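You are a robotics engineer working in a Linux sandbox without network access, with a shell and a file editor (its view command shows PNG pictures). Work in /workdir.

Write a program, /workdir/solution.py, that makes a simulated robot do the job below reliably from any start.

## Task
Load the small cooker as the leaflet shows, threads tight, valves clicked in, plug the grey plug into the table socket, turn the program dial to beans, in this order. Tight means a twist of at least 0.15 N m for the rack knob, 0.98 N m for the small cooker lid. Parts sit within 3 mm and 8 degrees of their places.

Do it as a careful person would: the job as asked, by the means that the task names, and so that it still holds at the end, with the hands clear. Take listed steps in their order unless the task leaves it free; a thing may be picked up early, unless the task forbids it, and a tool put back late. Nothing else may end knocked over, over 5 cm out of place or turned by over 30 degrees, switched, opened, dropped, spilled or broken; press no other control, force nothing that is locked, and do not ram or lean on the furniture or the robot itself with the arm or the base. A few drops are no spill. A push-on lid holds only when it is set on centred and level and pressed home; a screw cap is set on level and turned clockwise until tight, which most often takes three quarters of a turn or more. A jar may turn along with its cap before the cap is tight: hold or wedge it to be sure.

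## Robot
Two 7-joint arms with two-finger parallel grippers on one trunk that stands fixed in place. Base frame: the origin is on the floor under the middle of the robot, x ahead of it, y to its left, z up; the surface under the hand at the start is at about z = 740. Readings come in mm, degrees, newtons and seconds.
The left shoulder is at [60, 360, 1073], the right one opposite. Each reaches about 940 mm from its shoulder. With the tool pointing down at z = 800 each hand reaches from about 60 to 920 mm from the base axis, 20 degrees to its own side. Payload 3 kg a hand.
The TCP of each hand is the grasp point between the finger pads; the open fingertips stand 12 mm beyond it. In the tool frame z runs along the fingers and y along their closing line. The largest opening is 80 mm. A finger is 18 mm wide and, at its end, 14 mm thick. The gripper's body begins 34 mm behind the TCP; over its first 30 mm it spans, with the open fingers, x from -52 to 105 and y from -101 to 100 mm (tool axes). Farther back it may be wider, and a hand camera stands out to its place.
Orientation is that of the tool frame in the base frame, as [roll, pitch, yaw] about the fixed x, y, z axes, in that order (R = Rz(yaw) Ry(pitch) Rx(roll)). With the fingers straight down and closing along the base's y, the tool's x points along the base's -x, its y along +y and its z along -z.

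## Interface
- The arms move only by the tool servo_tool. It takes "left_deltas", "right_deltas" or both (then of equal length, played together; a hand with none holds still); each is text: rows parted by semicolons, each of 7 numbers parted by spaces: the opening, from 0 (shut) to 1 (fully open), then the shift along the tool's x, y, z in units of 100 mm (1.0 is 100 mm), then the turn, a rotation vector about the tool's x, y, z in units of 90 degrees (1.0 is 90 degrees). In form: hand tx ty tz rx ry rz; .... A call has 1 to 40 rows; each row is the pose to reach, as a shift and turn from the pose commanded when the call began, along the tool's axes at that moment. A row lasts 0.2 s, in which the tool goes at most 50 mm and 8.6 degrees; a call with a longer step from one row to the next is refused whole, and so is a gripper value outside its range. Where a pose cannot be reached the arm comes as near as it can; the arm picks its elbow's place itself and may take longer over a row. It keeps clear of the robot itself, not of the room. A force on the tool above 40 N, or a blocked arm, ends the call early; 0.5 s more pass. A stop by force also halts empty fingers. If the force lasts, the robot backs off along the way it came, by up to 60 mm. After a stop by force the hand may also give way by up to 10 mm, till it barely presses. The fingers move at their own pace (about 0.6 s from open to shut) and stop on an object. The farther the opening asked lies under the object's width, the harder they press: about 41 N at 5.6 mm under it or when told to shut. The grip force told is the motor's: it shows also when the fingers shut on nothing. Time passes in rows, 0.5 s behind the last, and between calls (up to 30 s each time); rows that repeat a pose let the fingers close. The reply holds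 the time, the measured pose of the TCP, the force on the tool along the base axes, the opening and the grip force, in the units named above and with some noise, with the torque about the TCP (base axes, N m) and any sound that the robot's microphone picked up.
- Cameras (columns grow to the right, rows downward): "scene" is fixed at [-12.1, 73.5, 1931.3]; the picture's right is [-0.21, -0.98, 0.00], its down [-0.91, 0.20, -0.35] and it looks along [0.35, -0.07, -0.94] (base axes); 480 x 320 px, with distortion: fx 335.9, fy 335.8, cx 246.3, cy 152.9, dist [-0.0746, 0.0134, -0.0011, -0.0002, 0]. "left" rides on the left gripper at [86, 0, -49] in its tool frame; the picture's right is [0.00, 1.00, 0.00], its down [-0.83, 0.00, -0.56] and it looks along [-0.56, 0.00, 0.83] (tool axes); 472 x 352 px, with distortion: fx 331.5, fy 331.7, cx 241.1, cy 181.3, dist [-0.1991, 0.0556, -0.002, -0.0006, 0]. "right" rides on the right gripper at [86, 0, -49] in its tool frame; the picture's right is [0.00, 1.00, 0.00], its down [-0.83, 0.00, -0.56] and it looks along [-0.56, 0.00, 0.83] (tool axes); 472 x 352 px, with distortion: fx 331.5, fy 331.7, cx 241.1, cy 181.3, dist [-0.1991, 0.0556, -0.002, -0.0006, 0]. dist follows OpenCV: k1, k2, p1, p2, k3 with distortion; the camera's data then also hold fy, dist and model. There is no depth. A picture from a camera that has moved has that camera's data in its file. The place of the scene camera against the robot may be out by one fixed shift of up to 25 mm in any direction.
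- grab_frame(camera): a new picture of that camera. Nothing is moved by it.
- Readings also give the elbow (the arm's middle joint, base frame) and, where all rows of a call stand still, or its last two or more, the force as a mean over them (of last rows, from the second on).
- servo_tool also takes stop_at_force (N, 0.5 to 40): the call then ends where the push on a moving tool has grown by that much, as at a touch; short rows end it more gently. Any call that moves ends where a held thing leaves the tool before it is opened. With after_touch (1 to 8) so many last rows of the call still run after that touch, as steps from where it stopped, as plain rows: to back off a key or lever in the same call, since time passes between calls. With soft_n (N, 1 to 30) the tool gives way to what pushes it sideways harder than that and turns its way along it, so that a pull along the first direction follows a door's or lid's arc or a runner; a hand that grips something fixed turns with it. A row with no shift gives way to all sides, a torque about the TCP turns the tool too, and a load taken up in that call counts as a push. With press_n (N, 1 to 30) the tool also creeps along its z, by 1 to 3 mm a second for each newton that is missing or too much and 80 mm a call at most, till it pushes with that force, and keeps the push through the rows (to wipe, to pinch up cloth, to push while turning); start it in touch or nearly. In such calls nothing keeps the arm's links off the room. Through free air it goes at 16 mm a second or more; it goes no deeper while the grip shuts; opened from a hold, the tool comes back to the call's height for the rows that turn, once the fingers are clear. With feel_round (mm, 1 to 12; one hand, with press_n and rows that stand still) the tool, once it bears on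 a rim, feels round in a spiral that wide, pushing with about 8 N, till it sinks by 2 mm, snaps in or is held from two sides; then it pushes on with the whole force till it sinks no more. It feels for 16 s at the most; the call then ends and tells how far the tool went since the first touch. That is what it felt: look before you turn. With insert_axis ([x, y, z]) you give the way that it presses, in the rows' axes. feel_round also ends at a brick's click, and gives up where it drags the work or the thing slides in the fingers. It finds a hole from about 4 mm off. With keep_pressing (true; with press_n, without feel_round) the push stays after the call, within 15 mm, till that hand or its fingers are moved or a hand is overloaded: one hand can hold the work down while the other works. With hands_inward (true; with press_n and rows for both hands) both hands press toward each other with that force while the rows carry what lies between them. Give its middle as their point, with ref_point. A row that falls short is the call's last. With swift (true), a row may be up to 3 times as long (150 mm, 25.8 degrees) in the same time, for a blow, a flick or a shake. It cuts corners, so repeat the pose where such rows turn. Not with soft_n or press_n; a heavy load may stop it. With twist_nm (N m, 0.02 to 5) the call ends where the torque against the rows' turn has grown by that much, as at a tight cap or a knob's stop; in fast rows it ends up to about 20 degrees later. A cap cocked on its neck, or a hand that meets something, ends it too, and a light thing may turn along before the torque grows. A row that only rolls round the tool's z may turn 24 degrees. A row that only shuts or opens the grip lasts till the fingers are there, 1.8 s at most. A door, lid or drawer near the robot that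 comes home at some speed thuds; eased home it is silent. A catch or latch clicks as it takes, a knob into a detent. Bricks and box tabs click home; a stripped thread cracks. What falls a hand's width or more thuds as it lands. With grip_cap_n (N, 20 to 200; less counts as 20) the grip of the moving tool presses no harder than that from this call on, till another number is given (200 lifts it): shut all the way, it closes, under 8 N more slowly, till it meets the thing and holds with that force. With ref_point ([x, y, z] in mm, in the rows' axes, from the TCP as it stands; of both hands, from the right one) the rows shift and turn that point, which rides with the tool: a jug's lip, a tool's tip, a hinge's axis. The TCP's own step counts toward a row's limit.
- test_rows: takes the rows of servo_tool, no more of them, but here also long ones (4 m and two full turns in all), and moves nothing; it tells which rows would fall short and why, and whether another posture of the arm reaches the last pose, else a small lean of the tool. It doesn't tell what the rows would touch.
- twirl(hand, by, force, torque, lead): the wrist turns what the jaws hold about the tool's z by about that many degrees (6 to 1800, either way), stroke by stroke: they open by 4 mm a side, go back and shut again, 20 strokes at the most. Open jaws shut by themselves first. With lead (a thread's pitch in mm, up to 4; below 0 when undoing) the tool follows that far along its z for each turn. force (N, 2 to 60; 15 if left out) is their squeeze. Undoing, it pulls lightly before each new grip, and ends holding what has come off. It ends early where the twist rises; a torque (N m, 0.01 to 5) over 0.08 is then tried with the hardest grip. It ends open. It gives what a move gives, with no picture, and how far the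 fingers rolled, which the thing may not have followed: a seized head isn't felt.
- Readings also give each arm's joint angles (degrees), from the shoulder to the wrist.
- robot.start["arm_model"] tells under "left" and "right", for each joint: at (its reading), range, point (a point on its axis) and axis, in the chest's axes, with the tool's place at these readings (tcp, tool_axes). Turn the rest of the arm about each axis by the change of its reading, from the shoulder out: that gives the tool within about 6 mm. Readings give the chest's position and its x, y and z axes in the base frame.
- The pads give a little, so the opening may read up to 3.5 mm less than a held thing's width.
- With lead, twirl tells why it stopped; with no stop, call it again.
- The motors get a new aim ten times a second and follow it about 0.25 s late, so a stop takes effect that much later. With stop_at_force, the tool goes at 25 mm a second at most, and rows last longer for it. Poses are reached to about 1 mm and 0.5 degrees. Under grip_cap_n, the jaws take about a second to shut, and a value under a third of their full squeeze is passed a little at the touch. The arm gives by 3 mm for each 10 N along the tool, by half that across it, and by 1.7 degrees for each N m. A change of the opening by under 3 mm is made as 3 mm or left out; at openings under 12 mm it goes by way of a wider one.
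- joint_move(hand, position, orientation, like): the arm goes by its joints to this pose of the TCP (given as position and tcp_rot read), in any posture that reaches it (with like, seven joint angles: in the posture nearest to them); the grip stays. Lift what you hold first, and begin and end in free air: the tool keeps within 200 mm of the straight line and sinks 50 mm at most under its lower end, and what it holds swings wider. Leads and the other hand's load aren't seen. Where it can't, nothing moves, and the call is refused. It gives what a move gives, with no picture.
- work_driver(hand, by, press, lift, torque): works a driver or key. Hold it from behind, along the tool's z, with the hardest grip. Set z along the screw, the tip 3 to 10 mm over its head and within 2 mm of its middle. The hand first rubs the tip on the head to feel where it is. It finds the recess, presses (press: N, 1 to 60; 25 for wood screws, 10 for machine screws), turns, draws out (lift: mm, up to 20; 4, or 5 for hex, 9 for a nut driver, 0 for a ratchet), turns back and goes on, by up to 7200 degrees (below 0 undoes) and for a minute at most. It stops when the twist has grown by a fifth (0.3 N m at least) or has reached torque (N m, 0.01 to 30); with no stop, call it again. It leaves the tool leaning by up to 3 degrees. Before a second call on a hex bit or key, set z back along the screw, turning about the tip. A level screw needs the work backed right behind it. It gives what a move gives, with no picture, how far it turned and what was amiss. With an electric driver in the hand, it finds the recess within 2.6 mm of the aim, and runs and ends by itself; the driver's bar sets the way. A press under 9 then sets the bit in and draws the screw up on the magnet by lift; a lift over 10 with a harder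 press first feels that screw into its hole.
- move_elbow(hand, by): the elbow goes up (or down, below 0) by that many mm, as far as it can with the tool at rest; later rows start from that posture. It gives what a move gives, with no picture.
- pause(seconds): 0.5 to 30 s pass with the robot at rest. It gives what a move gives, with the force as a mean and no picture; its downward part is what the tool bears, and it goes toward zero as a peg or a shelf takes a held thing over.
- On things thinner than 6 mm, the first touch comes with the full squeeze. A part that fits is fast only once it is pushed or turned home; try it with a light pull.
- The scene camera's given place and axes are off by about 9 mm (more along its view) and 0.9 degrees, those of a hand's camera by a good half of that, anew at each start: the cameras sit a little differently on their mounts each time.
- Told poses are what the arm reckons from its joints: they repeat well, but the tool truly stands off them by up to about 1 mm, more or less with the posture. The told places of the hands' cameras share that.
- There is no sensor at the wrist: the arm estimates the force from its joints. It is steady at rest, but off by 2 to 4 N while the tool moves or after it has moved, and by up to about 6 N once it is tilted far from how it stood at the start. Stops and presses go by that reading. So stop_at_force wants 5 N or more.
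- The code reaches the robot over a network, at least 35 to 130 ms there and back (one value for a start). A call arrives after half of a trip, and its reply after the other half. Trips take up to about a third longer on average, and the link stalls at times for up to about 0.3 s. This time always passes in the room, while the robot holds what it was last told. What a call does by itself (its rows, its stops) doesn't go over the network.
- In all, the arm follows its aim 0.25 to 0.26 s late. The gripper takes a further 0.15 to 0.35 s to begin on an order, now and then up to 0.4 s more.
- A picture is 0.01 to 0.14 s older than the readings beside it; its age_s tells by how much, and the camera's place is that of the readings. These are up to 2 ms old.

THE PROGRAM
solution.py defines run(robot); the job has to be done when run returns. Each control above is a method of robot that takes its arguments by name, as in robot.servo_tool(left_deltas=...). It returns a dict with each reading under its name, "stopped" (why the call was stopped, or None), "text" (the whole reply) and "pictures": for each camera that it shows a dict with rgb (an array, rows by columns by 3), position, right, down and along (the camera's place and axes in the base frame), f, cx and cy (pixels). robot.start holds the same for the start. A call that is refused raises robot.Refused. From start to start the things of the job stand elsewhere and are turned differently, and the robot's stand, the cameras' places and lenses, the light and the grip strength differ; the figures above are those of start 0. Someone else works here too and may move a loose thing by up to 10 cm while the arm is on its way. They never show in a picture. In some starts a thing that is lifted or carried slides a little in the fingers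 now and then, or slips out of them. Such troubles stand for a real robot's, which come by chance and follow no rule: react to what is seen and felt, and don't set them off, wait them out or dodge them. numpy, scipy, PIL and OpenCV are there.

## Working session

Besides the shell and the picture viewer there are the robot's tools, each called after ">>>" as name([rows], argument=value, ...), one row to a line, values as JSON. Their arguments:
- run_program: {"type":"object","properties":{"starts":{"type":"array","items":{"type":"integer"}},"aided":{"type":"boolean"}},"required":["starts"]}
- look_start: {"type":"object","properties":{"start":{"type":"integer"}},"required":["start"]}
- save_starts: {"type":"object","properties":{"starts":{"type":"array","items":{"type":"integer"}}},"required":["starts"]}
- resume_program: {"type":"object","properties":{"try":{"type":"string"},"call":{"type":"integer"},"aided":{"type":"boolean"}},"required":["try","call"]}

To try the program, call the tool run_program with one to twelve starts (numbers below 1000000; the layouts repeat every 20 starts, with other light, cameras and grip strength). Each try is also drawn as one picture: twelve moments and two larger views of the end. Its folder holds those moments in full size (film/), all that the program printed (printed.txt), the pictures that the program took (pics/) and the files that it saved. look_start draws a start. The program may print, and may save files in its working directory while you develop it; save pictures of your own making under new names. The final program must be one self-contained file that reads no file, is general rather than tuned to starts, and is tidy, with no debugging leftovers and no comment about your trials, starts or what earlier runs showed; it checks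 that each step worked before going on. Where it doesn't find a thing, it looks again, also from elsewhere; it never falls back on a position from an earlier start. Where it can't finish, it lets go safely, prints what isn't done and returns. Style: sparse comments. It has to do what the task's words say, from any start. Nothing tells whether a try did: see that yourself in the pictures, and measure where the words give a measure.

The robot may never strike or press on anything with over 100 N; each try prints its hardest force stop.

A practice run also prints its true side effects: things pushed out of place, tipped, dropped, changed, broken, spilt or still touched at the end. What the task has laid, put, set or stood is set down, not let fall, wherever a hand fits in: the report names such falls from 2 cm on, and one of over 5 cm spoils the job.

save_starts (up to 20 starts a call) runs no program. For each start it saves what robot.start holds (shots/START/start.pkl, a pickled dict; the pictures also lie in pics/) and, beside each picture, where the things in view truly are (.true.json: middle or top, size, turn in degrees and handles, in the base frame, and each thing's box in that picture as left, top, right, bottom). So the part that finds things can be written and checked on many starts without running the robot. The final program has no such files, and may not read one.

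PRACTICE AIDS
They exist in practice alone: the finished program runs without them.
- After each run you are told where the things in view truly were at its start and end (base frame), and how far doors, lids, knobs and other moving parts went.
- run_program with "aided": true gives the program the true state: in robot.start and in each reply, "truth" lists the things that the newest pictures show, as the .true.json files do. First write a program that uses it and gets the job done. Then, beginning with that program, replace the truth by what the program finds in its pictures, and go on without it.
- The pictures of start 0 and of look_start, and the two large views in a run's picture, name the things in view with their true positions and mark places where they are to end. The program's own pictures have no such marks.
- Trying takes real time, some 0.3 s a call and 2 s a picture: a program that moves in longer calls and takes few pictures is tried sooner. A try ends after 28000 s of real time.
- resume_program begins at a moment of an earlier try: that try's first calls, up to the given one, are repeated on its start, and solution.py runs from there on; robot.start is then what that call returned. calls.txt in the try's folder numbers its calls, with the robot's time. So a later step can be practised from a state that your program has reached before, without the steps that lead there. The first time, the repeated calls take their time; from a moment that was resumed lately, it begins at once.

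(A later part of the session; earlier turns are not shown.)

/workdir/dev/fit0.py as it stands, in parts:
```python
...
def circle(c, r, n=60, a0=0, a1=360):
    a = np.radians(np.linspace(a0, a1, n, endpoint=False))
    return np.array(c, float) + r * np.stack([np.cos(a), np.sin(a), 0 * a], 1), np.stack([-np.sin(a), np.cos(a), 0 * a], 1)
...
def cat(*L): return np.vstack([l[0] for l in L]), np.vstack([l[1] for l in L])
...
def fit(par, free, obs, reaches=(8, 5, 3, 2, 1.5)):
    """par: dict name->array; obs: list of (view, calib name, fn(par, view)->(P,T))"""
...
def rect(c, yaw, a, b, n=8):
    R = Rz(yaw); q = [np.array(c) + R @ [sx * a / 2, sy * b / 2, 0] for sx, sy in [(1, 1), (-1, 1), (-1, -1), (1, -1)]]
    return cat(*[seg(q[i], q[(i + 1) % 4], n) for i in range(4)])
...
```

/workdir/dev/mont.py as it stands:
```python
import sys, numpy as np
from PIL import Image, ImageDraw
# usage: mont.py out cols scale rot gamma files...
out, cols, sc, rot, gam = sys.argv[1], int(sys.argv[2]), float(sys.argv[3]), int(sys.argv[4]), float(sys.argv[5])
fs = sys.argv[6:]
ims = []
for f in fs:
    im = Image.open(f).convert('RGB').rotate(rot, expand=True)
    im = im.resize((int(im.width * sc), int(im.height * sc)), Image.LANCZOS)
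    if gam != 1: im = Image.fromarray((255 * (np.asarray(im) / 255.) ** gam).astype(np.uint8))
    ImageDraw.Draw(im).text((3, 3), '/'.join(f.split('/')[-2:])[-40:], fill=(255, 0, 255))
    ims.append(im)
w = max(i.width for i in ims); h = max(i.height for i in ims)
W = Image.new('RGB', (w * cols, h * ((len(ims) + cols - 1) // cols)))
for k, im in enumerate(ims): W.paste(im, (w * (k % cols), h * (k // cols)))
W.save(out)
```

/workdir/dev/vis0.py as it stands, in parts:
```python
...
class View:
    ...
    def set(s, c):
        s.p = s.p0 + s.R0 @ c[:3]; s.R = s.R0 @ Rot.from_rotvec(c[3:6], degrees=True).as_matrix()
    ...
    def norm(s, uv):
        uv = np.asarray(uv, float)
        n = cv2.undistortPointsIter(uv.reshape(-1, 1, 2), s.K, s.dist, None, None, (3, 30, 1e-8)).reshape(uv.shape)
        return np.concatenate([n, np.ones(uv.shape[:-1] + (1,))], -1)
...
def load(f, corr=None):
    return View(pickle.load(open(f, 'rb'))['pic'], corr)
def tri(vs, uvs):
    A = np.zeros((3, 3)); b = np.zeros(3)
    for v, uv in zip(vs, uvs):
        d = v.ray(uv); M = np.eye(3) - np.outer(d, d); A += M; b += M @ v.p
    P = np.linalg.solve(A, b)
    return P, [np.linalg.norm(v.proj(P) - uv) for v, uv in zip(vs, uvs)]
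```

View /workdir/pics/a.png

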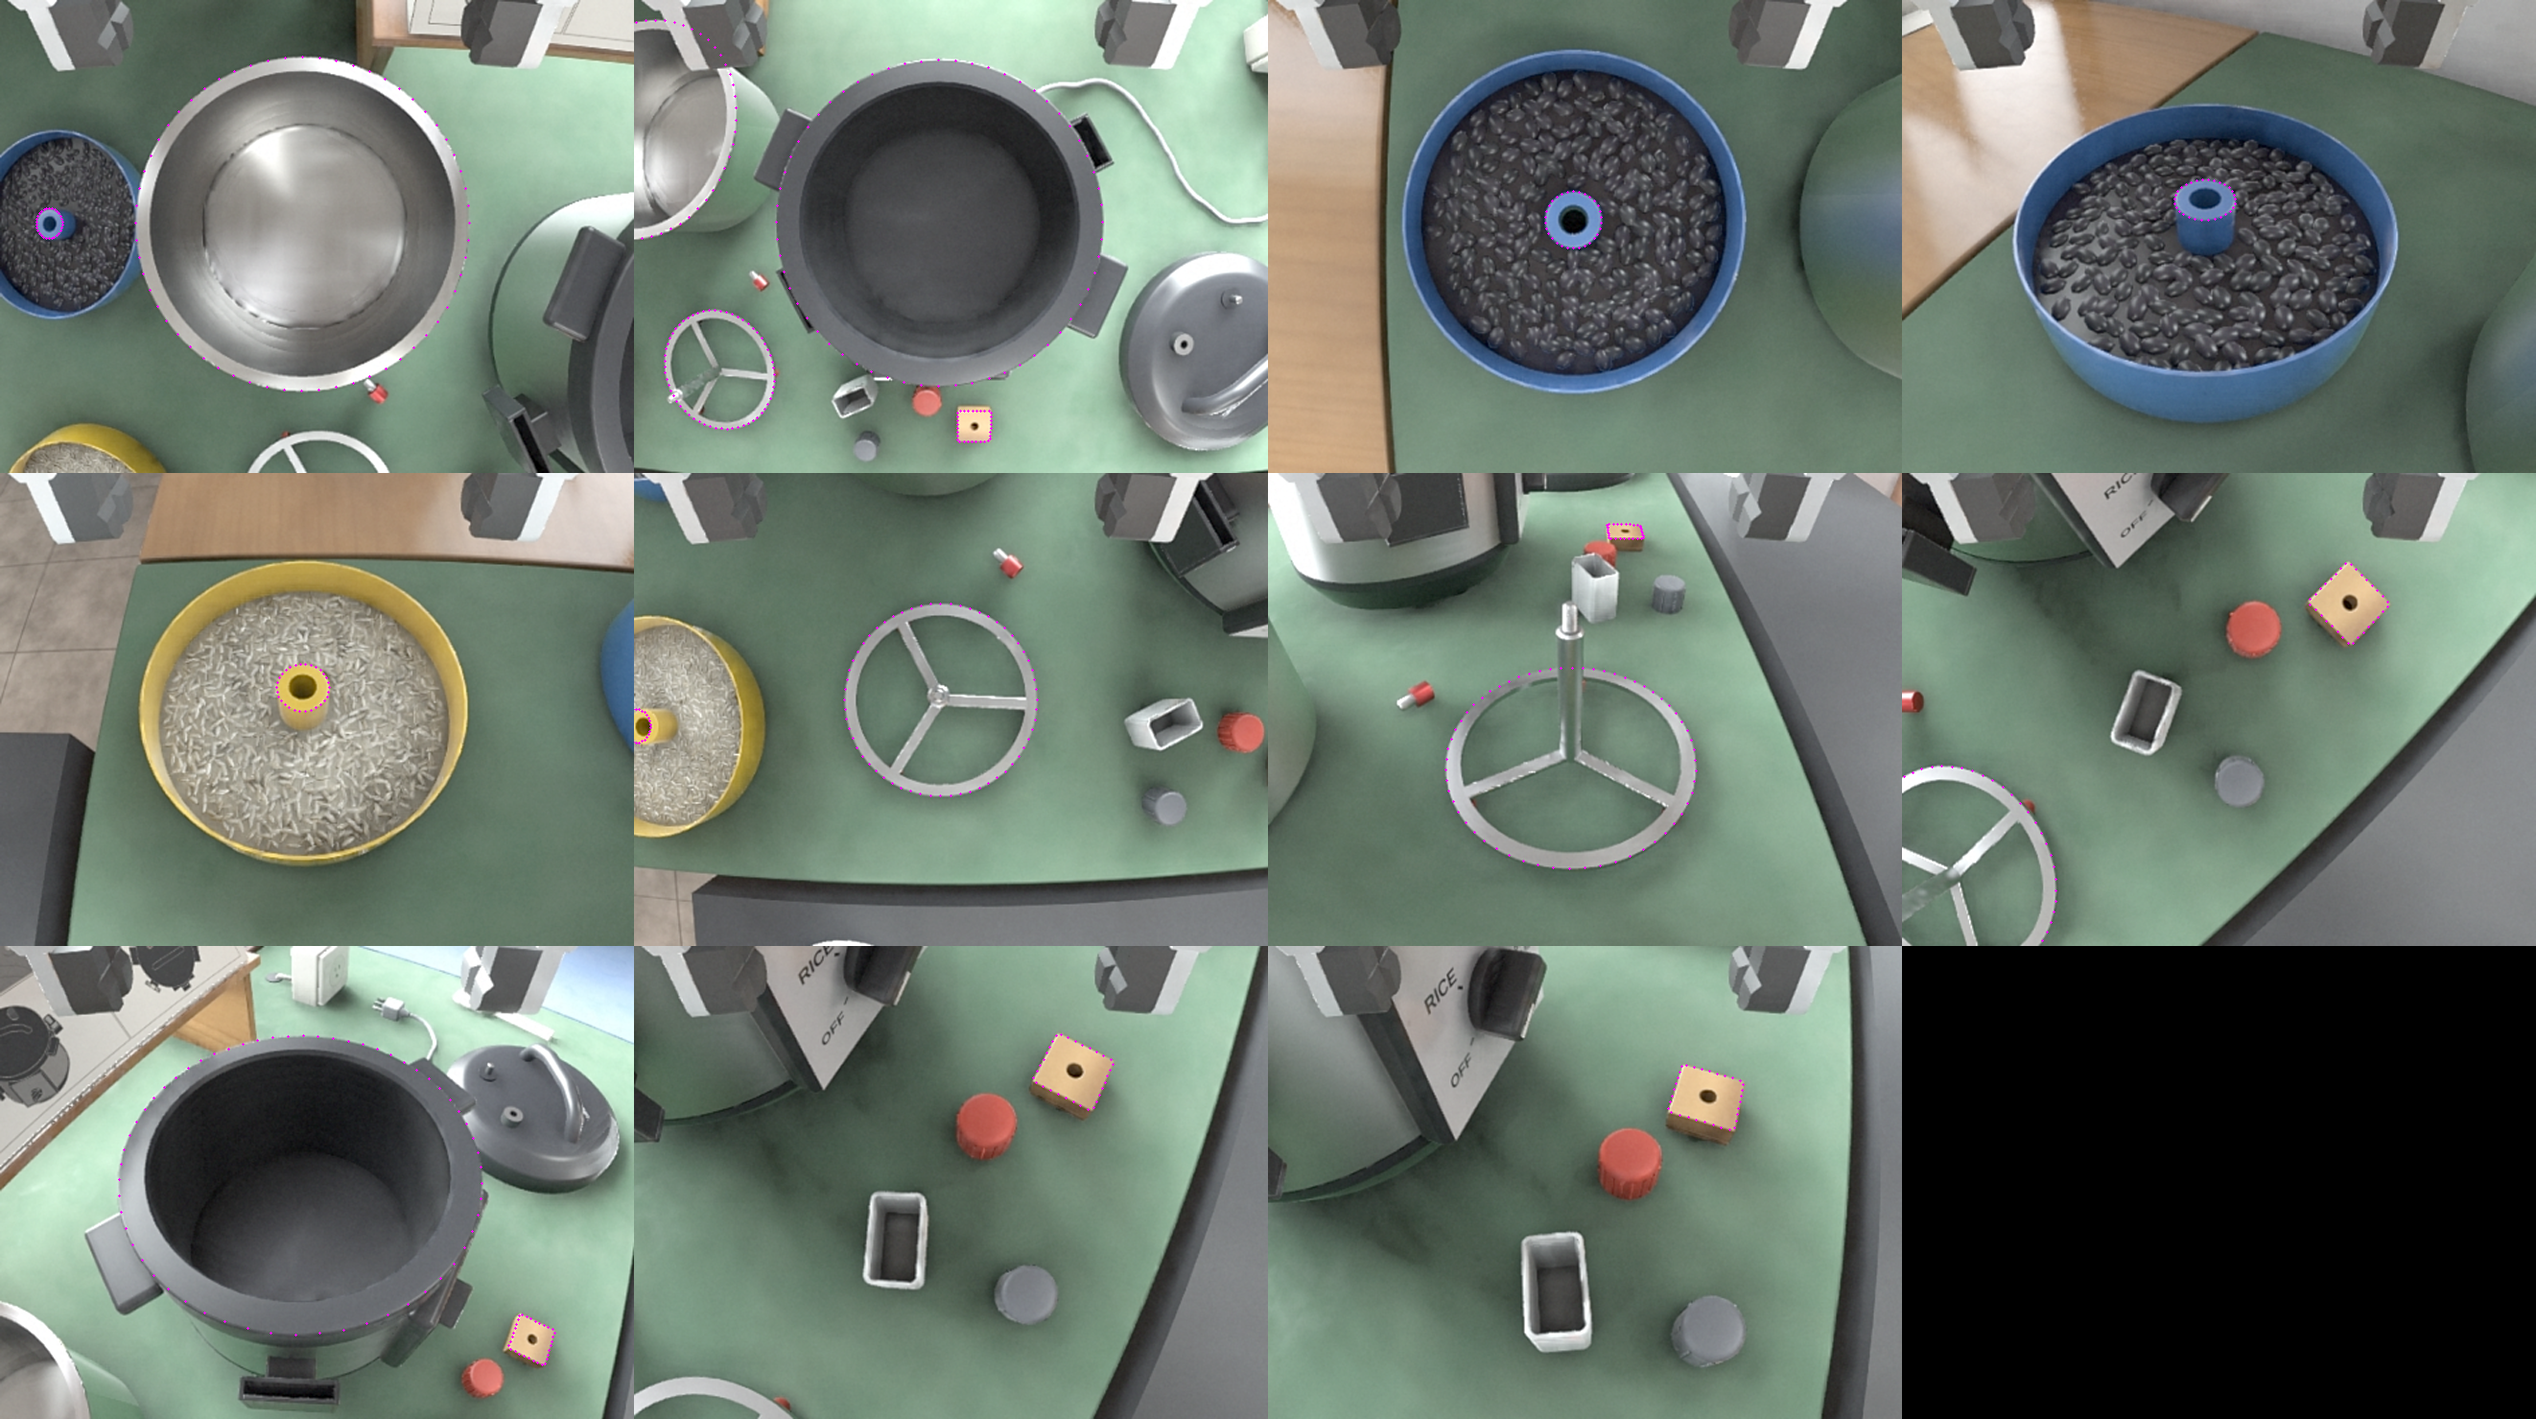

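```bash
cd /workdir; cat > dev/t4.py <<'EOF'
exec(open('dev/fit0.py').read())
V={n:load('runs/004_start0/'+n+'.pkl') for n in 'pot_top bean_top bean_side rice_a rack_top rack_side small_top small_a small_b cooker_top cooker_a dial_a lid_top lid_side spoon_top spoon_side plug_top plug_side cooker_b'.split()}
RN='lid_top lid_side spoon_top spoon_side plug_top plug_side cooker_b'.split()
CL=np.array([-4.06,-5.08,1.84,-.28,.15,-.07]); CR=np.array([5.21,-2.76,-3.84,-.12,.11,-.16])
for n,v in V.items(): v.set(CR if n in RN else CL)
def px(x,y,sc=2): return np.array([471-((x%(472*sc)+.5)/sc-.5),351-((y%(352*sc)+.5)/sc-.5)])
C=np.array([490,26,740])
def T(tag,*a,sc=2,o=C):
    P,e=tri([V[x[0]] for x in a],[px(x[1],x[2],x[3] if len(x)>3 else sc) for x in a]); d=P-o
    print(tag,P,d,'r %.1f az %.1f'%(np.hypot(*d[:2]),np.degrees(np.arctan2(d[1],d[0]))),np.array(e))
if __name__=='__main__':
    T('spoonh',('cooker_a',1301,674),('dial_a',3,922))
    T('spoonh2',('cooker_a',1449,678),('dial_a',55,974))
    T('spoonh3',('cooker_a',1448,645),('dial_a',90,958))
    T('driph',('cooker_top',675,170),('cooker_b',1549,1001))
    T('driph',('cooker_top',714,243),('cooker_b',1501,1082))
    T('handle',('cooker_top',735,397),('cooker_b',1287,1105))
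    T('handle',('cooker_top',687,502),('cooker_b',1100,1110))
    T('handleL',('cooker_top',178,265),('cooker_a',1128,528))
    T('panel',('small_top',319,843),('small_b',1224,992),('dial_a',320,1215))
    T('stud',('rack_top',453,330),('rack_side',1393,196),('cooker_top',55,595))
    T('seat',('cooker_top',818,513),('cooker_a',1708,250),('lid_top',231,203,1.4),('lid_side',989,165,1.4),o=[345,-289,740])
    T('pin',('cooker_top',901,447),('cooker_a',1673,177),('lid_top',323,134,1.4),('lid_side',1094,203,1.4),o=[345,-289,740])
    T('sockgnd',('plug_top',993,593,1.4),('plug_side',1651,677,1.4),('dial_a',776,829),o=[692,-394,740])
    T('sockL',('plug_top',979,585,1.4),('plug_side',1637,652,1.4),o=[692,-394,740])
    T('sockR',('plug_top',1009,585,1.4),('plug_side',1666,652,1.4),o=[692,-394,740])
EOF
python3 dev/t4.py
cat > dev/t5.py <<'EOF'
__name__='x'; exec(open('dev/t4.py').read())
obs=[]
def add(names,f):
    for n in names.split(): obs.append((V[n],'R' if n in RN else 'L',f))
par=dict(L=CL,R=CR,potc=[577,296,880],potr=[99.5,91.5],bean=[578,517,782],beanr=[13,6.5,81.3],rice=[304,503,782],rack=[324,284,756],rackr=[70,62],ck=[490,26,925],ckr=[113.5,98],blk=[270,-9,756],blkr=[36,4],lid=[345,-289],lidr=[115,762],seat=[371,-218,800],seatr=[11,4],knob=[299,43,762,14],steam=[242,111,764,13],cup=[307,119,782,-65],cupd=[40,24])
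add('pot_top cooker_top',lambda p,v:cat(*[circle(p['potc'],r) for r in p['potr']]))
add('bean_top bean_side pot_top',lambda p,v:cat(*[circle(p['bean'],r,30) for r in p['beanr']]))
add('rice_a rack_top',lambda p,v:cat(*[circle(p['rice'],r,30) for r in p['beanr']]))
add('rack_top rack_side cooker_top small_top',lambda p,v:cat(*[circle(p['rack'],r) for r in p['rackr']]))
add('cooker_top cooker_a cooker_b',lambda p,v:cat(*[circle(p['ck'],r) for r in p['ckr']]))
add('small_top small_a small_b cooker_top cooker_a rack_side lid_side cooker_b',lambda p,v:cat(rect(p['blk'],0,p['blkr'][0],p['blkr'][0]),circle(p['blk'],p['blkr'][1],12)))
add('lid_top cooker_top',lambda p,v:circle([*p['lid'],p['lidr'][1]],p['lidr'][0]))
add('small_top small_a small_b rack_top cooker_a',lambda p,v:circle(p['knob'][:3],p['knob'][3],24))
add('small_top small_a small_b rack_top',lambda p,v:circle(p['steam'][:3],p['steam'][3],24))
add('small_top small_a small_b rack_top',lambda p,v:rect(p['cup'][:3],p['cup'][3],*p['cupd']))
par=fit(par,['L','R'],obs,(10,6,4))
par=fit(par,[k for k in par if k[:4]!='seat'],obs,(4,3,2,1.5))
EOF
python3 dev/t5.py
```

```text
spoonh [449.21 162.35 870.04] [-40.79 136.35 130.04] r 142.3 az 106.7 [1.28 1.5 ]
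spoonh2 [399.11 134.88 870.64] [-90.89 108.88 130.64] r 141.8 az 129.9 [0.37 0.53]
spoonh3 [405.24 124.96 870.8 ] [-84.76  98.96 130.8 ] r 130.3 az 130.6 [0.87 1.22]
driph [578.76 -93.88 873.98] [  88.76 -119.88  133.98] r 149.2 az -53.5 [0.08 0.1 ]
driph [ 539.14 -115.7   872.56] [  49.14 -141.7   132.56] r 150.0 az -70.9 [0.32 0.46]
handle [ 458.64 -109.35  915.45] [ -31.36 -135.35  175.45] r 138.9 az -103.0 [1.17 1.89]
handle [407.62 -84.72 918.6 ] [ -82.38 -110.72  178.6 ] r 138.0 az -126.7 [0.06 0.09]
handleL [520.16 158.66 922.03] [ 30.16 132.66 182.03] r 136.0 az 77.2 [1.14 1.55]
panel [370.74  76.56 784.21] [-119.26   50.56   44.21] r 129.5 az 157.0 [0.63 1.5  0.87]
stud [323.82 283.31 850.07] [-166.18  257.31  110.07] r 306.3 az 122.9 [1.11 0.47 0.56]
seat [ 365.99 -222.78  795.34] [20.99 66.22 55.34] r 69.5 az 72.4 [0.38 0.65 0.78 0.73]
pin [ 411.38 -284.    799.35] [66.38  5.   59.35] r 66.6 az 4.3 [0.69 1.2  0.45 2.05]
sockgnd [ 677.73 -391.71  779.15] [-14.27   2.29  39.15] r 14.5 az 170.9 [0.95 1.33 0.39]
sockL [ 678.67 -385.38  789.69] [-13.33   8.62  49.69] r 15.9 az 147.1 [0.28 0.27]
sockR [ 678.66 -397.98  789.76] [-13.34  -3.98  49.76] r 13.9 az -163.4 [0.52 0.51]
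n 1991 med 0.49248848759977043
   L [-4.08 -5.05  0.9  -0.35  0.09 -0.11] +- [0.05 0.06 0.04 0.01 0.01 0.01]
   R [ 0.72 -1.46 -3.85 -0.17  0.64 -0.22] +- [0.31 0.28 0.14 0.05 0.05 0.03]
n 1981 med 0.1619387347023896
   L [-3.68 -5.22  1.18 -0.35  0.15 -0.08] +- [0.09 0.1  0.12 0.02 0.01 0.01]
   R [ 3.88 -0.25 -4.65 -0.02  0.17 -0.22] +- [0.53 0.42 0.33 0.07 0.1  0.06]
   potc [576.55 297.75 879.45] +- [0.07 0.08 0.21]
   potr [99.83 90.96] +- [0.08 0.07]
   bean [578.31 517.73 781.94] +- [0.07 0.08 0.09]
   beanr [13.06  6.63 81.96] +- [0.04 0.04 0.07]
   rice [303.68 503.83 781.56] +- [0.07 0.12 0.19]
   rack [324.18 284.56 756.1 ] +- [0.06 0.06 0.1 ]
   rackr [70.1  61.75] +- [0.04 0.04]
   ck [490.02  27.24 925.2 ] +- [0.08 0.08 0.16]
   ckr [113.7   97.18] +- [0.09 0.07]
   blk [270.41  -8.29 755.79] +- [0.09 0.13 0.23]
   blkr [36.06  4.29] +- [0.1  0.08]
   lid [ 345.09 -288.66] +- [0.24 0.23]
   lidr [114.43 765.34] +- [0.18 0.41]
   knob [299.06  43.49 759.83  14.82] +- [0.1  0.17 0.39 0.06]
   steam [242.75 111.69 762.33  12.93] +- [0.13 0.14 0.45 0.07]
   cup [307.27 119.13 781.4  -64.99] +- [0.08 0.09 0.31 0.28]
   cupd [37.89 24.32] +- [0.13 0.12]
```

```bash
cd /workdir
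cat > dev/lib1.py <<'EOF'
import numpy as np, cv2, pickle, time
from scipy.spatial.transform import Rotation as Rot
np.set_printoptions(precision=1,suppress=True,linewidth=200)
CAM_P = np.array([86., 0, -49])
def Rz(a): return Rot.from_euler('z', a, degrees=True).as_matrix()
def Ry(a): return Rot.from_euler('y', a, degrees=True).as_matrix()
def Rx(a): return Rot.from_euler('x', a, degrees=True).as_matrix()
DOWN = np.diag([-1., 1, -1])
def down(yaw=0, pitch=0):
    return Rz(yaw) @ Ry(-pitch) @ DOWN
def A(*a): return np.array(a, float)
class Bot:
    def __init__(s, robot):
        s.r = robot; s.last = robot.start; s.n = 0
    def call(s, name, **k):
        o = getattr(s.r, name)(**k); s.n += 1
        if 'left_position' in o: s.last = o
        return o
class Hand:
    def __init__(s, bot, name):
        s.b = bot; s.name = name; s.grip = min(1, s.gap / 80) if s.read('gripper_force') < 5 else 0
    def read(s, k): return s.b.last[s.name + '_' + k]
    p = property(lambda s: np.array(s.read('position'), float))
    R = property(lambda s: Rot.from_euler('xyz', s.read('tcp_rot'), degrees=True).as_matrix())
    q = property(lambda s: np.array(s.read('joint angles'), float))
    gap = property(lambda s: s.read('finger_gap'))
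    def state(s, tag=''):
        L = s.b.last; extra = [l for l in L['text'].split('\n') if not l.startswith(('left', 'right', 'chest', 'time_s'))]
        print('#%d' % s.b.n, tag, s.read('position'), s.read('tcp_rot'), 'F', s.read('contact_force'), 'M', s.read('moment'), 'gap', s.gap, s.read('gripper_force'), 'q', s.q.round(), *extra)
    def play(s, poses, **k):
        p0, R0 = s.p, s.R
        rows = ';'.join(' '.join('%.5f' % v for v in [s.grip, *(R0.T @ (p - p0) / 100), *(Rot.from_matrix(R0.T @ R).as_rotvec(degrees=True) / 90)]) for p, R in poses)
        return s.b.call('servo_tool', **{s.name + '_deltas': rows}, **k)
    def move(s, p=None, R=None, g=None, step=40, astep=7, hold=1, **k):
        p0, R0 = s.p, s.R
        p = p0 if p is None else np.array(p, float); R = R0 if R is None else R
        if g is not None: s.grip = g / 80
        w = Rot.from_matrix(R0.T @ R).as_rotvec(degrees=True)
        n = int(max(1, np.ceil(np.linalg.norm(p - p0) / step), np.ceil(np.linalg.norm(w) / astep)))
        if n + hold > 40:
            o = s.move((p + p0) / 2, R0 @ Rot.from_rotvec(w / 2, degrees=True).as_matrix(), g, step, astep, 0, **k)
            return o if o['stopped'] else s.move(p, R, g, step, astep, hold, **k)
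        return s.play([(p0 + f * (p - p0), R0 @ Rot.from_rotvec(w * f, degrees=True).as_matrix()) for f in [(i + 1) / n for i in range(n)] + [1] * hold], **k)
    def by(s, d, **k): return s.move(s.p + d, **k)
    def go(s, p, R, **k):
        s.move(p, R, **k); s.move(p, R, hold=2)
    def jaws(s, g, **k): return s.move(g=g, hold=3, **k)
    def snap(s, name=None):
        o = s.b.call('grab_frame', camera=s.name); pic = o['pictures'][s.name]
        if name:
            pickle.dump(dict(pic=pic, pose=(s.p, s.R), gap=s.gap, truth=o.get('truth')), open(name + '.pkl', 'wb'))
            cv2.imwrite(name + '.png', pic['rgb'][..., ::-1])
        return pic
    def look(s, target, dist, R, name=None):
        s.move(np.array(target, float) - R @ A(-.5627, 0, .8266) * dist - R @ CAM_P, R, hold=2)
        return s.snap(name)
def truth(b, *names):
    for t in b.last.get('truth') or []:
        if any(n in t['name'] for n in names): print('     TRUTH', t['name'], t['centre'], t.get('yaw'), t.get('tilt'), t.get('foot_top_z'), t.get('now', ''))
C = A(490, 26, 0)
EOF
cat > dev/e4.py <<'EOF'
def run(robot):
    b = Bot(robot); L = Hand(b, 'left'); R = Hand(b, 'right')
    R.move([450, -400, 1100]); R.state('a')
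    b.call('pause', seconds=1); R.state('b'); R.move([450, -400, 1100], down(0)); R.state('c'); b.call('pause', seconds=1); R.state('d')
    b.call('joint_move', hand='right', position=[450,-400,1100], orientation=[180,0,180], like=[-40,-40,40,130,30,70,-20]); R.state('jm')
    b.call('joint_move', hand='right', position=[450,-400,1100], orientation=[180,0,180], like=[0,-30,0,130,0,70,0]); R.state('jm')
    P = A(577, 296, 880)
    Rg = down(0); off = A(0, 92, 0)
    L.go(P + off + [0, 0, 50], Rg, g=40); L.state('hover'); L.snap('pot0')
    L.go(P + off + [0, 0, -13], Rg, step=15); L.state('down')
    L.jaws(0); L.state('shut'); L.snap('pot1'); truth(b, 'pot')
    L.by([0, 0, 30], step=8, hold=4); L.state('lift'); L.snap('pot2'); truth(b, 'pot')
    L.by([0, 0, 190], step=25); L.state('lift')
    L.go(C + off + [0, 0, 1087], Rg, step=25); L.state('over'); L.snap('pot3'); truth(b, 'pot')
    L.move(C + off + [0, 0, 915], Rg, step=5, stop_at_force=8); L.state('in'); L.snap('pot4'); truth(b, 'pot')
    L.by([0,0,1]); L.jaws(30); L.state('open'); L.snap('pot5'); truth(b, 'pot')
    L.by([0, 0, 100], step=20); L.state('up')
    L.look(C + [0, 0, 930], 300, down(0, -20), 'pot6'); truth(b, 'pot')
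EOF
cat dev/lib1.py dev/e4.py > solution.py
```

```text
(no output)
```

>>> run_program(starts=[0], aided=true)

```text
start 0: the program ran to its end; ended at 43 s after 27 calls; force stops 0; side effects: none; picture: runs/006_start0/film.png
truly, at the start (base frame, mm): small inner pot middle [577.0, 296.0, 810.0], turned -80.0 degrees; pan rack middle [324.0, 284.0, 796.0], turned -93.0 degrees; bean pan middle [578.0, 517.0, 761.0], turned -3.0 degrees; rice pan middle [304.0, 503.0, 761.0], turned -37.0 degrees; drip cup middle [307.0, 119.0, 761.0], turned -65.0 degrees; rice spoon middle [429.0, -496.0, 747.0], turned -98.0 degrees; rack knob middle [299.0, 43.0, 751.0], turned -166.0 degrees; small cooker lid middle [345.0, -289.0, 786.0], turned -54.0 degrees; steam valve middle [242.0, 111.0, 752.0], turned 151.0 degrees; grey plug middle [585.0, -394.0, 752.0], turned -90.0 degrees; table socket middle [692.0, -394.0, 787.0], turned -90.0 degrees; program dial middle [363.0, 26.0, 827.0], turned to 0.0 degrees (shut 0.0, open 210.0); leaflet middle [778.0, 26.0, 1033.0], turned -90.0 degrees; small cooker middle [488.0, 24.0, 832.0], turned -90.0 degrees; small cooker cord middle [577.0, -224.0, 748.0]
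truly, at the end (base frame, mm): small inner pot middle [490.0, 28.0, 870.0], turned -80.0 degrees; pan rack middle [324.0, 284.0, 796.0], turned -93.0 degrees; bean pan middle [578.0, 517.0, 761.0], turned -3.0 degrees; drip cup middle [307.0, 119.0, 761.0], turned -65.0 degrees; rice spoon middle [429.0, -496.0, 747.0], turned -98.0 degrees; rack knob middle [299.0, 43.0, 751.0], turned -166.0 degrees; small cooker lid middle [345.0, -289.0, 786.0], turned -54.0 degrees; steam valve middle [242.0, 111.0, 752.0], turned 151.0 degrees; float valve middle [430.0, 234.0, 747.0], turned -134.0 degrees; grey plug middle [585.0, -394.0, 752.0], turned -90.0 degrees; table socket middle [692.0, -394.0, 787.0], turned -90.0 degrees; program dial middle [363.0, 26.0, 827.0], turned to 0.0 degrees (shut 0.0, open 210.0); leaflet middle [778.0, 26.0, 1033.0], turned -90.0 degrees; small cooker middle [488.0, 24.0, 832.0], turned -90.0 degrees; small cooker cord middle [577.0, -224.0, 748.0]
truly, parts that move: program dial turns from 0 (shut) to 210 (open) degrees: 0 at the start, 0 to 0 on the way, 0 at the end
3.  66.  -3.]
#3 c [449.7, -399.9, 1100.3] [180.0, 0.0, 180.0] F [1.2, -1.0, -0.9] M [0.1, 0.11, -0.15] gap 80.0 0.0 q [  1. -29.  -6. 143.  -3.  66.  -3.]
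#4 d [449.7, -399.9, 1100.3] [180.0, 0.0, 180.0] F [1.1, -1.3, -0.8] M [0.12, 0.08, -0.13] gap 80.0 0.0 q [  1. -29.  -6. 143.  -3.  66.  -3.]
#5 jm [449.9, -399.9, 1100.0] [180.0, 0.2, -179.8] F [-0.3, -2.8, 0.2] M [0.44, 0.11, -0.14] gap 80.0 0.0 q [-44. -35.  33. 142.  20.  69. -23.]
#6 jm [450.2, -399.9, 1100.2] [-179.8, 0.0, -179.9] F [-1.1, -1.1, -0.6] M [0.02, 0.03, -0.13] gap 80.0 0.1 q [ -8. -29.   2. 143.   1.  66.  -7.]
#8 hover [577.7, 387.7, 929.7] [-180.0, 0.0, -179.9] F [1.2, 0.3, 1.4] M [0.06, 0.08, -0.1] gap 40.0 0.2 q [ -4.   7.   1. 133.  -0.  40.  -3.]
#11 down [576.8, 388.2, 867.4] [180.0, -0.1, -179.9] F [0.0, 2.6, 0.0] M [-0.18, 0.02, -0.06] gap 40.0 0.1 q [ -4.  14.   1. 134.  -0.  32.  -3.]
#12 shut [576.9, 388.1, 867.4] [180.0, 0.0, -179.7] F [0.8, 2.0, -0.3] M [-0.16, 0.01, 0.04] gap 2.9 41.3 q [ -4.  14.   1. 134.  -0.  32.  -3.]
     TRUTH small inner pot [576.0, 297.0, 810.0] -81.0 0 [740.0, 880.0] 
#14 lift [576.3, 388.3, 897.3] [179.7, 0.1, 179.9] F [1.0, 2.0, -3.9] M [0.31, 0.06, -0.19] gap 2.9 41.6 q [ -4.  10.   1. 134.  -1.  35.  -3.]
     TRUTH small inner pot [575.0, 298.0, 839.0] -81.0 1 [767.0, 910.0] 
#16 lift [576.6, 389.3, 1087.2] [-180.0, 0.3, -179.6] F [-0.7, 0.4, -4.4] M [0.44, -0.13, -0.09] gap 2.9 40.4 q [ -4.  -6.   1. 123.   0.  62.  -3.]
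#18 over [490.0, 117.8, 1086.8] [179.8, -0.1, -179.8] F [-0.7, 3.2, -4.4] M [0.19, 0.09, -0.23] gap 2.9 41.4 q [ 10. -10.  19. 127.   4.  63.  27.]
     TRUTH small inner pot [488.0, 28.0, 1029.0] -81.0 1 [957.0, 1100.0] 
#20 in [490.0, 118.4, 937.1] [179.9, 0.0, -180.0] F [2.2, -0.2, -2.4] M [0.36, 0.11, 0.06] gap 2.9 40.8 q [ 10.   2.  19. 138.  -1.  40.  30.] stopped in row 32 (left hand): the force on the tool changed by as much as was asked; the commanded pose now lies on the row's line, as far along as the tool got
     TRUTH small inner pot [488.0, 28.0, 879.0] -81.0 0 [808.0, 950.0] 
#23 open [490.1, 118.0, 938.0] [179.9, 0.0, -180.0] F [1.5, 1.6, 1.2] M [-0.19, 0.17, -0.19] gap 29.8 0.0 q [ 10.   2.  20. 138.  -1.  40.  30.]
     TRUTH small inner pot [490.0, 28.0, 870.0] -80.0 0 [800.0, 940.0] 
#25 up [489.3, 117.8, 1038.2] [-180.0, 0.0, -180.0] F [-0.7, -0.2, -0.4] M [0.0, -0.02, -0.23] gap 29.8 0.1 q [ 10.  -8.  19. 132.   3.  55.  27.]
     TRUTH small inner pot [490.0, 28.0, 870.0] -80.0 0 [800.0, 940.0]
```

```bash
cd /workdir; r=$(ls -d runs/* | tail -1); head -8 $r/printed.txt; python3 dev/mont.py pics/a.png 3 1 180 0.8 $r/pot[1-6].png
```

```text
#1 a [449.4, -400.2, 1100.3] [180.0, 0.0, 180.0] F [0.9, -0.9, -0.9] M [0.09, 0.07, -0.13] gap 80.0 0.1 q [  1. -29.  -6. 143.  -3.  66.  -3.]
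#2 b [449.7, -399.9, 1100.2] [180.0, 0.0, 180.0] F [1.2, -1.1, -0.8] M [0.1, 0.11, -0.14] gap 80.0 0.1 q [  1. -29.  -6. 143.  -3.  66.  -3.]
#3 c [449.7, -399.9, 1100.3] [180.0, 0.0, 180.0] F [1.2, -1.0, -0.9] M [0.1, 0.11, -0.15] gap 80.0 0.0 q [  1. -29.  -6. 143.  -3.  66.  -3.]
#4 d [449.7, -399.9, 1100.3] [180.0, 0.0, 180.0] F [1.1, -1.3, -0.8] M [0.12, 0.08, -0.13] gap 80.0 0.0 q [  1. -29.  -6. 143.  -3.  66.  -3.]
#5 jm [449.9, -399.9, 1100.0] [180.0, 0.2, -179.8] F [-0.3, -2.8, 0.2] M [0.44, 0.11, -0.14] gap 80.0 0.0 q [-44. -35.  33. 142.  20.  69. -23.]
#6 jm [450.2, -399.9, 1100.2] [-179.8, 0.0, -179.9] F [-1.1, -1.1, -0.6] M [0.02, 0.03, -0.13] gap 80.0 0.1 q [ -8. -29.   2. 143.   1.  66.  -7.]
#8 hover [577.7, 387.7, 929.7] [-180.0, 0.0, -179.9] F [1.2, 0.3, 1.4] M [0.06, 0.08, -0.1] gap 40.0 0.2 q [ -4.   7.   1. 133.  -0.  40.  -3.]
#11 down [576.8, 388.2, 867.4] [180.0, -0.1, -179.9] F [0.0, 2.6, 0.0] M [-0.18, 0.02, -0.06] gap 40.0 0.1 q [ -4.  14.   1. 134.  -0.  32.  -3.]
```

View /workdir/pics/a.png

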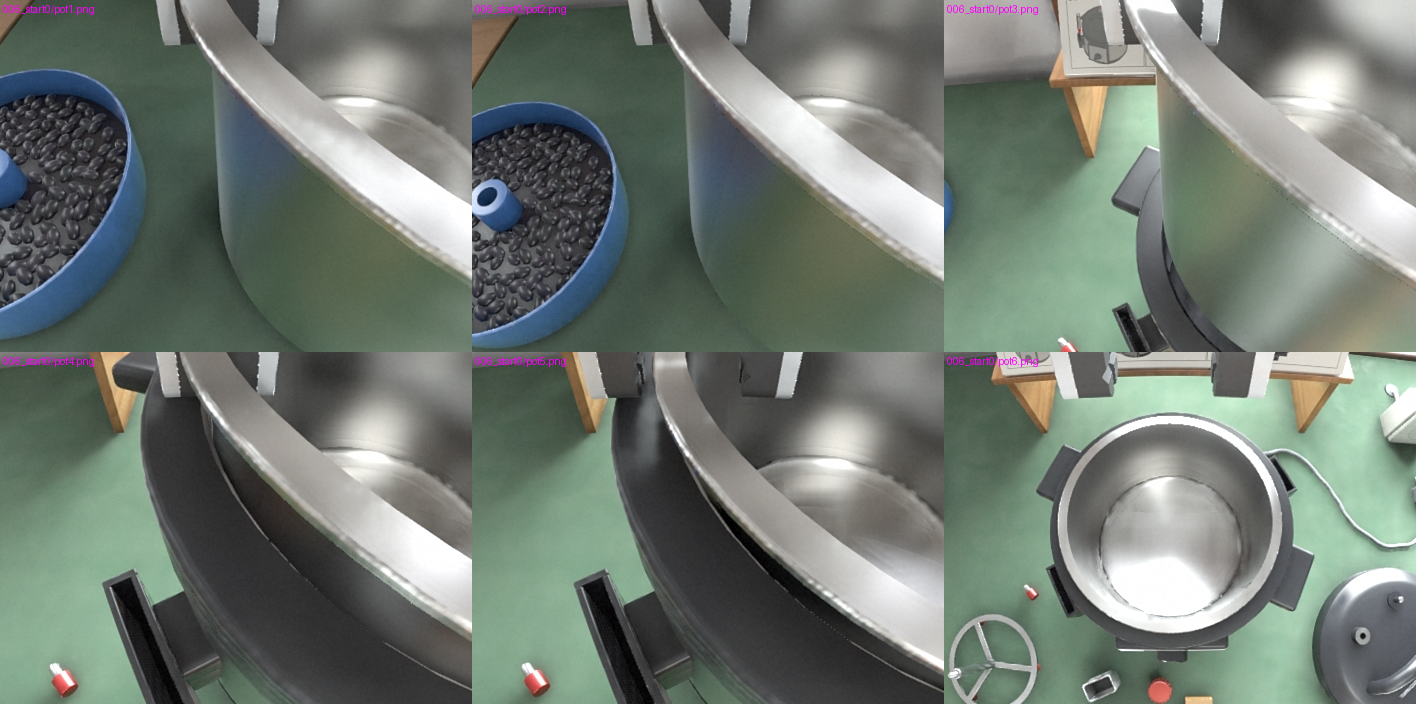

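```bash
cd /workdir
cat > dev/e5.py <<'EOF'
def run(robot):
    b = Bot(robot); L = Hand(b, 'left'); R = Hand(b, 'right')
    print(list(robot.start))
    Rg = down(0)
    P = A(324, 284, 740)
    L.move([400, 250, 1050], Rg, g=50)
    L.go(P + [0, 0, 150], Rg); L.state('hover'); L.snap('rack0')
    L.go(P + [0, 0, 105], Rg, step=15); L.jaws(0); L.state('shut'); L.snap('rack1'); truth(b, 'rack')
    L.by([0, 0, 230], step=25); L.state('lift')
    L.go(C + [0, 0, 1075], Rg, step=25); L.state('over'); L.snap('rack2'); truth(b, 'rack')
    L.move(C + [0, 0, 925], Rg, step=25)
    L.move(C + [0, 0, 900], Rg, step=2, stop_at_force=6); L.state('in')
    L.jaws(40); L.state('open'); L.snap('rack3'); truth(b, 'rack')
    L.move(C + [0, 0, 890], Rg, step=1, stop_at_force=6); L.state('deepest')
    L.by([0, 0, 100], step=20); L.snap('rack4'); truth(b, 'rack')
    for name, P, z in [('bean', A(578, 517, 740), 46), ('rice', A(304, 503, 740), 45)]:
        L.move([*P[:2], 1020], Rg, g=60)
        L.go(P + [0, 0, 100], Rg); L.state('hover'); L.snap(name + '0')
        L.go(P + [0, 0, z], Rg, step=15); L.jaws(0); L.state('shut'); L.snap(name + '1'); truth(b, name + ' pan')
        L.by([0, 0, 230], step=25); L.state('lift')
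        L.go(C + [0, 0, 1000], Rg, step=25); L.state('over'); truth(b, name + ' pan')
        L.move(C + [0, 0, 968], Rg, step=10); L.snap(name + '2'); truth(b, name + ' pan', 'rack')
        L.move(C + [0, 0, 895], Rg, step=3, stop_at_force=6); L.state('in'); L.snap(name + '3'); truth(b, name + ' pan', 'rack')
        L.by([0, 0, .5]); L.jaws(50); L.state('open')
        L.by([0, 0, 80], step=20); L.snap(name + '4'); truth(b, name + ' pan', 'rack')
EOF
cat dev/lib1.py dev/e5.py > solution.py
```

```text
(no output)
```

>>> resume_program(try="006_start0", call=27, aided=true)

```text
start 0: the program ran to its end; ended at 140 s after 57 calls; force stops 0; side effects: none; picture: runs/007_start0/film.png
truly, at the start (base frame, mm): small inner pot middle [577.0, 296.0, 810.0], turned -80.0 degrees; pan rack middle [324.0, 284.0, 796.0], turned -93.0 degrees; bean pan middle [578.0, 517.0, 761.0], turned -3.0 degrees; rice pan middle [304.0, 503.0, 761.0], turned -37.0 degrees; drip cup middle [307.0, 119.0, 761.0], turned -65.0 degrees; rice spoon middle [429.0, -496.0, 747.0], turned -98.0 degrees; rack knob middle [299.0, 43.0, 751.0], turned -166.0 degrees; small cooker lid middle [345.0, -289.0, 786.0], turned -54.0 degrees; steam valve middle [242.0, 111.0, 752.0], turned 151.0 degrees; grey plug middle [585.0, -394.0, 752.0], turned -90.0 degrees; table socket middle [692.0, -394.0, 787.0], turned -90.0 degrees; program dial middle [363.0, 26.0, 827.0], turned to 0.0 degrees (shut 0.0, open 210.0); leaflet middle [778.0, 26.0, 1033.0], turned -90.0 degrees; small cooker middle [488.0, 24.0, 832.0], turned -90.0 degrees; small cooker cord middle [577.0, -224.0, 748.0]
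truly, at the end (base frame, mm): small inner pot middle [490.0, 28.0, 870.0], turned -80.0 degrees; pan rack middle [489.0, 26.0, 859.0], turned -93.0 degrees; bean pan middle [489.0, 25.0, 840.0], turned 0.0 degrees; rice pan middle [489.0, 26.0, 882.0], turned -36.0 degrees; drip cup middle [307.0, 119.0, 761.0], turned -65.0 degrees; rice spoon middle [429.0, -496.0, 747.0], turned -98.0 degrees; rack knob middle [299.0, 43.0, 751.0], turned -166.0 degrees; small cooker lid middle [345.0, -289.0, 786.0], turned -54.0 degrees; steam valve middle [242.0, 111.0, 752.0], turned 151.0 degrees; grey plug middle [585.0, -394.0, 752.0], turned -90.0 degrees; table socket middle [692.0, -394.0, 787.0], turned -90.0 degrees; program dial middle [363.0, 26.0, 827.0], turned to 0.0 degrees (shut 0.0, open 210.0); small cooker middle [488.0, 24.0, 832.0], turned -90.0 degrees; leaflet middle [778.0, 26.0, 1033.0], turned -90.0 degrees; small cooker cord middle [577.0, -224.0, 748.0]
truly, parts that move: program dial turns from 0 (shut) to 210 (open) degrees: 0 at the start, 0 to 0 on the way, 0 at the end
-46. 104. 124.  56.  58.   2.] stopped in row 24 (left hand): the force on the tool changed by as much as was asked; the commanded pose now lies on the row's line, as far along as the tool got
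     TRUTH pan rack [490.0, 26.0, 859.0] -93.0 0 [803.0, 915.0] 
     TRUTH bean pan [490.0, 26.0, 881.0] 0.0 0 [860.0, 902.0] 
     TRUTH rack knob [299.0, 43.0, 751.0] -166.0 0 [740.0, 762.0] 
#36 open [490.4, 25.9, 906.0] [-179.9, -0.3, -180.0] F [0.7, 0.4, -1.1] M [-0.04, 0.08, -0.08] gap 49.6 0.1 q [-71. -46. 104. 124.  56.  58.   1.]
     TRUTH pan rack [489.0, 26.0, 859.0] -93.0 0 [803.0, 915.0] 
     TRUTH bean pan [489.0, 25.0, 840.0] 0.0 0 [819.0, 861.0] 
     TRUTH rack knob [299.0, 43.0, 751.0] -166.0 0 [740.0, 762.0] 
#41 hover [304.5, 503.2, 840.3] [179.8, -0.2, 179.8] F [1.2, 1.9, -0.1] M [-0.19, 0.16, -0.12] gap 59.5 0.1 q [-79. -18.  65. 173.  49.  22. -62.]
#45 shut [304.4, 502.8, 784.8] [-179.9, 0.2, 179.8] F [-0.3, 0.4, 0.3] M [-0.05, 0.0, -0.04] gap 24.6 41.3 q [-164.  -11.  151.  168.   66.    6.  -78.]
     TRUTH rice pan [304.0, 503.0, 761.0] -37.0 0 [740.0, 782.0] 
#47 lift [303.9, 502.5, 1014.4] [-179.8, 0.3, 179.8] F [0.1, 0.3, -5.8] M [-0.01, 0.09, -0.27] gap 24.6 40.9 q [-78. -66.  47. 165.  44.  77. -68.]
#49 over [489.6, 26.0, 1000.8] [-179.8, -0.1, -179.9] F [0.5, 1.4, -2.1] M [-0.03, 0.15, -0.13] gap 24.6 41.3 q [-66. -73.  80. 119.  71.  90.  -6.]
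     TRUTH rice pan [488.0, 26.0, 977.0] -36.0 1 [955.0, 999.0] 
     TRUTH pan rack [489.0, 26.0, 859.0] -93.0 0 [803.0, 915.0] 
     TRUTH rice pan [489.0, 26.0, 944.0] -36.0 1 [922.0, 966.0] 
     TRUTH rack knob [299.0, 43.0, 751.0] -166.0 0 [740.0, 762.0] 
#52 in [491.1, 26.1, 906.0] [-180.0, 0.0, 180.0] F [0.9, 1.4, -2.0] M [-0.3, -0.01, -0.03] gap 24.6 40.7 q [-67. -77.  90. 122.  79.  83.  -8.] stopped in row 24 (left hand): the force on the tool changed by as much as was asked; the commanded pose now lies on the row's line, as far along as the tool got
     TRUTH pan rack [489.0, 26.0, 859.0] -93.0 0 [803.0, 915.0] 
     TRUTH rice pan [490.0, 26.0, 882.0] -36.0 0 [861.0, 903.0] 
     TRUTH rack knob [299.0, 43.0, 751.0] -166.0 0 [740.0, 762.0] 
#55 open [489.9, 26.4, 906.0] [-179.9, -0.1, -179.9] F [0.9, 1.6, 0.1] M [-0.19, 0.1, -0.08] gap 49.6 0.0 q [-66. -77.  90. 122.  79.  83.  -8.]
     TRUTH pan rack [489.0, 26.0, 859.0] -93.0 0 [803.0, 915.0] 
     TRUTH rice pan [489.0, 26.0, 882.0] -36.0 0 [861.0, 903.0] 
     TRUTH rack knob [299.0, 43.0, 751.0] -166.0 0 [740.0, 762.0]
```

```bash
cd /workdir; r=$(ls -d runs/* | tail -1); echo $r; cut -c1-330 $r/printed.txt | head -24; python3 dev/mont.py pics/a.png 4 1 180 0.8 $r/rack[0134].png $r/bean[0134].png $r/rice[1234].png
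```

```text
runs/007_start0
['stopped', 'text', 'time_s', 'left_position', 'left_tcp_rot', 'left_contact_force', 'left_moment', 'left_finger_gap', 'left_gripper_force', 'left_joint angles', 'left_elbow', 'right_position', 'right_tcp_rot', 'right_contact_force', 'right_moment', 'right_finger_gap', 'right_gripper_force', 'right_joint angles', 'right_elbow', 
#3 hover [324.0, 283.9, 889.4] [179.9, 0.2, 179.9] F [0.5, 1.5, 0.9] M [-0.11, 0.03, -0.01] gap 49.9 0.0 q [-30. -45.  64. 174.  59.  48. -22.]
#7 shut [324.4, 283.5, 845.4] [179.9, 0.0, 179.8] F [-1.3, 0.6, 0.0] M [-0.02, -0.1, -0.08] gap 10.6 40.6 q [-40. -32.  77. 173.  66.  34. -27.]
     TRUTH pan rack [324.0, 283.0, 796.0] -93.0 0 [740.0, 852.0] 
     TRUTH rack knob [299.0, 43.0, 751.0] -166.0 0 [740.0, 762.0] 
#9 lift [324.4, 284.5, 1074.7] [179.9, 0.0, 179.8] F [0.1, 1.2, -2.0] M [-0.04, 0.08, -0.17] gap 10.6 40.8 q [-30. -67.  37. 160.  34.  83. -18.]
#11 over [489.6, 26.5, 1074.5] [-179.9, 0.1, -179.7] F [0.1, 0.8, -0.8] M [0.06, -0.08, -0.1] gap 10.6 40.6 q [-59. -40.  82. 116.  42.  75.   8.]
     TRUTH pan rack [490.0, 26.0, 1025.0] -92.0 1 [968.0, 1082.0] 
     TRUTH rack knob [299.0, 43.0, 751.0] -166.0 0 [740.0, 762.0] 
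#14 in [490.6, 25.7, 908.1] [180.0, 0.0, 179.8] F [2.0, 2.6, -0.5] M [-0.31, 0.2, 0.12] gap 10.6 40.7 q [-70. -45. 104. 124.  55.  58.   2.] stopped in row 11 (left hand): the force on the tool changed by as much as was asked; the commanded pose now lies on the row's line, as far along as the tool got
#15 open [489.6, 25.9, 908.4] [-180.0, 0.0, -179.7] F [2.3, 2.6, 0.6] M [-0.21, 0.27, 0.08] gap 39.7 0.0 q [-70. -45. 104. 124.  55.  58.   2.]
     TRUTH pan rack [490.0, 26.0, 859.0] -93.0 0 [803.0, 915.0] 
     TRUTH rack knob [299.0, 43.0, 751.0] -166.0 0 [740.0, 762.0] 
#17 deepest [489.7, 25.8, 905.5] [-180.0, 0.0, -179.7] F [1.6, 3.2, 1.5] M [-0.31, 0.14, 0.1] gap 39.7 0.1 q [-70. -45. 104. 124.  55.  57.   2.] stopped in row 5 (left hand): the force on the tool changed by as much as was asked; the commanded pose now lies on the row's line, as far along as the tool got
     TRUTH pan rack [490.0, 26.0, 859.0] -93.0 0 [803.0, 915.0] 
     TRUTH rack knob [299.0, 43.0, 751.0] -166.0 0 [740.0, 762.0] 
#22 hover [578.8, 516.6, 839.9] [-180.0, 0.0, -179.7] F [2.5, 0.0, -0.3] M [0.06, 0.28, -0.18] gap 59.8 0.0 q [-141.  -37.  125.  126.   47.   42.  -48.]
#26 shut [578.1, 516.5, 785.7] [-180.0, -0.1, 179.8] F [-0.7, 2.3, 1.1] M [-0.11, 0.05, -0.08] gap 25.0 40.3 q [-145.  -44.  131.  123.   56.   39.  -54.]
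     TRUTH bean pan [578.0, 516.0, 761.0] -3.0 0 [740.0, 782.0] 
#28 lift [577.5, 516.9, 1016.0] [-180.0, 0.0, 179.9] F [0.3, 1.6, -5.0] M [-0.16, 0.01, -0.17] gap 24.6 40.7 q [-115.  -24.   93.  123.   29.   59.  -38.]
#30 over [489.9, 26.0, 1000.1] [179.9, 0.1, -180.0] F [0.2, 1.5, -2.6] M [-0.07, 0.15, -0.13] gap 24.6 41.0 q [-62. -43.  91. 121.  47.  67.   6.]
     TRUTH bean pan [490.0, 26.0, 975.0] 0.0 0 [954.0, 996.0] 
     TRUTH pan rack [490.0, 26.0, 859.0] -93.0 0 [803.0, 915.0] 
     TRUTH bean pan [490.0, 26.0, 943.0] 0.0 0 [921.0, 964.0] 
```

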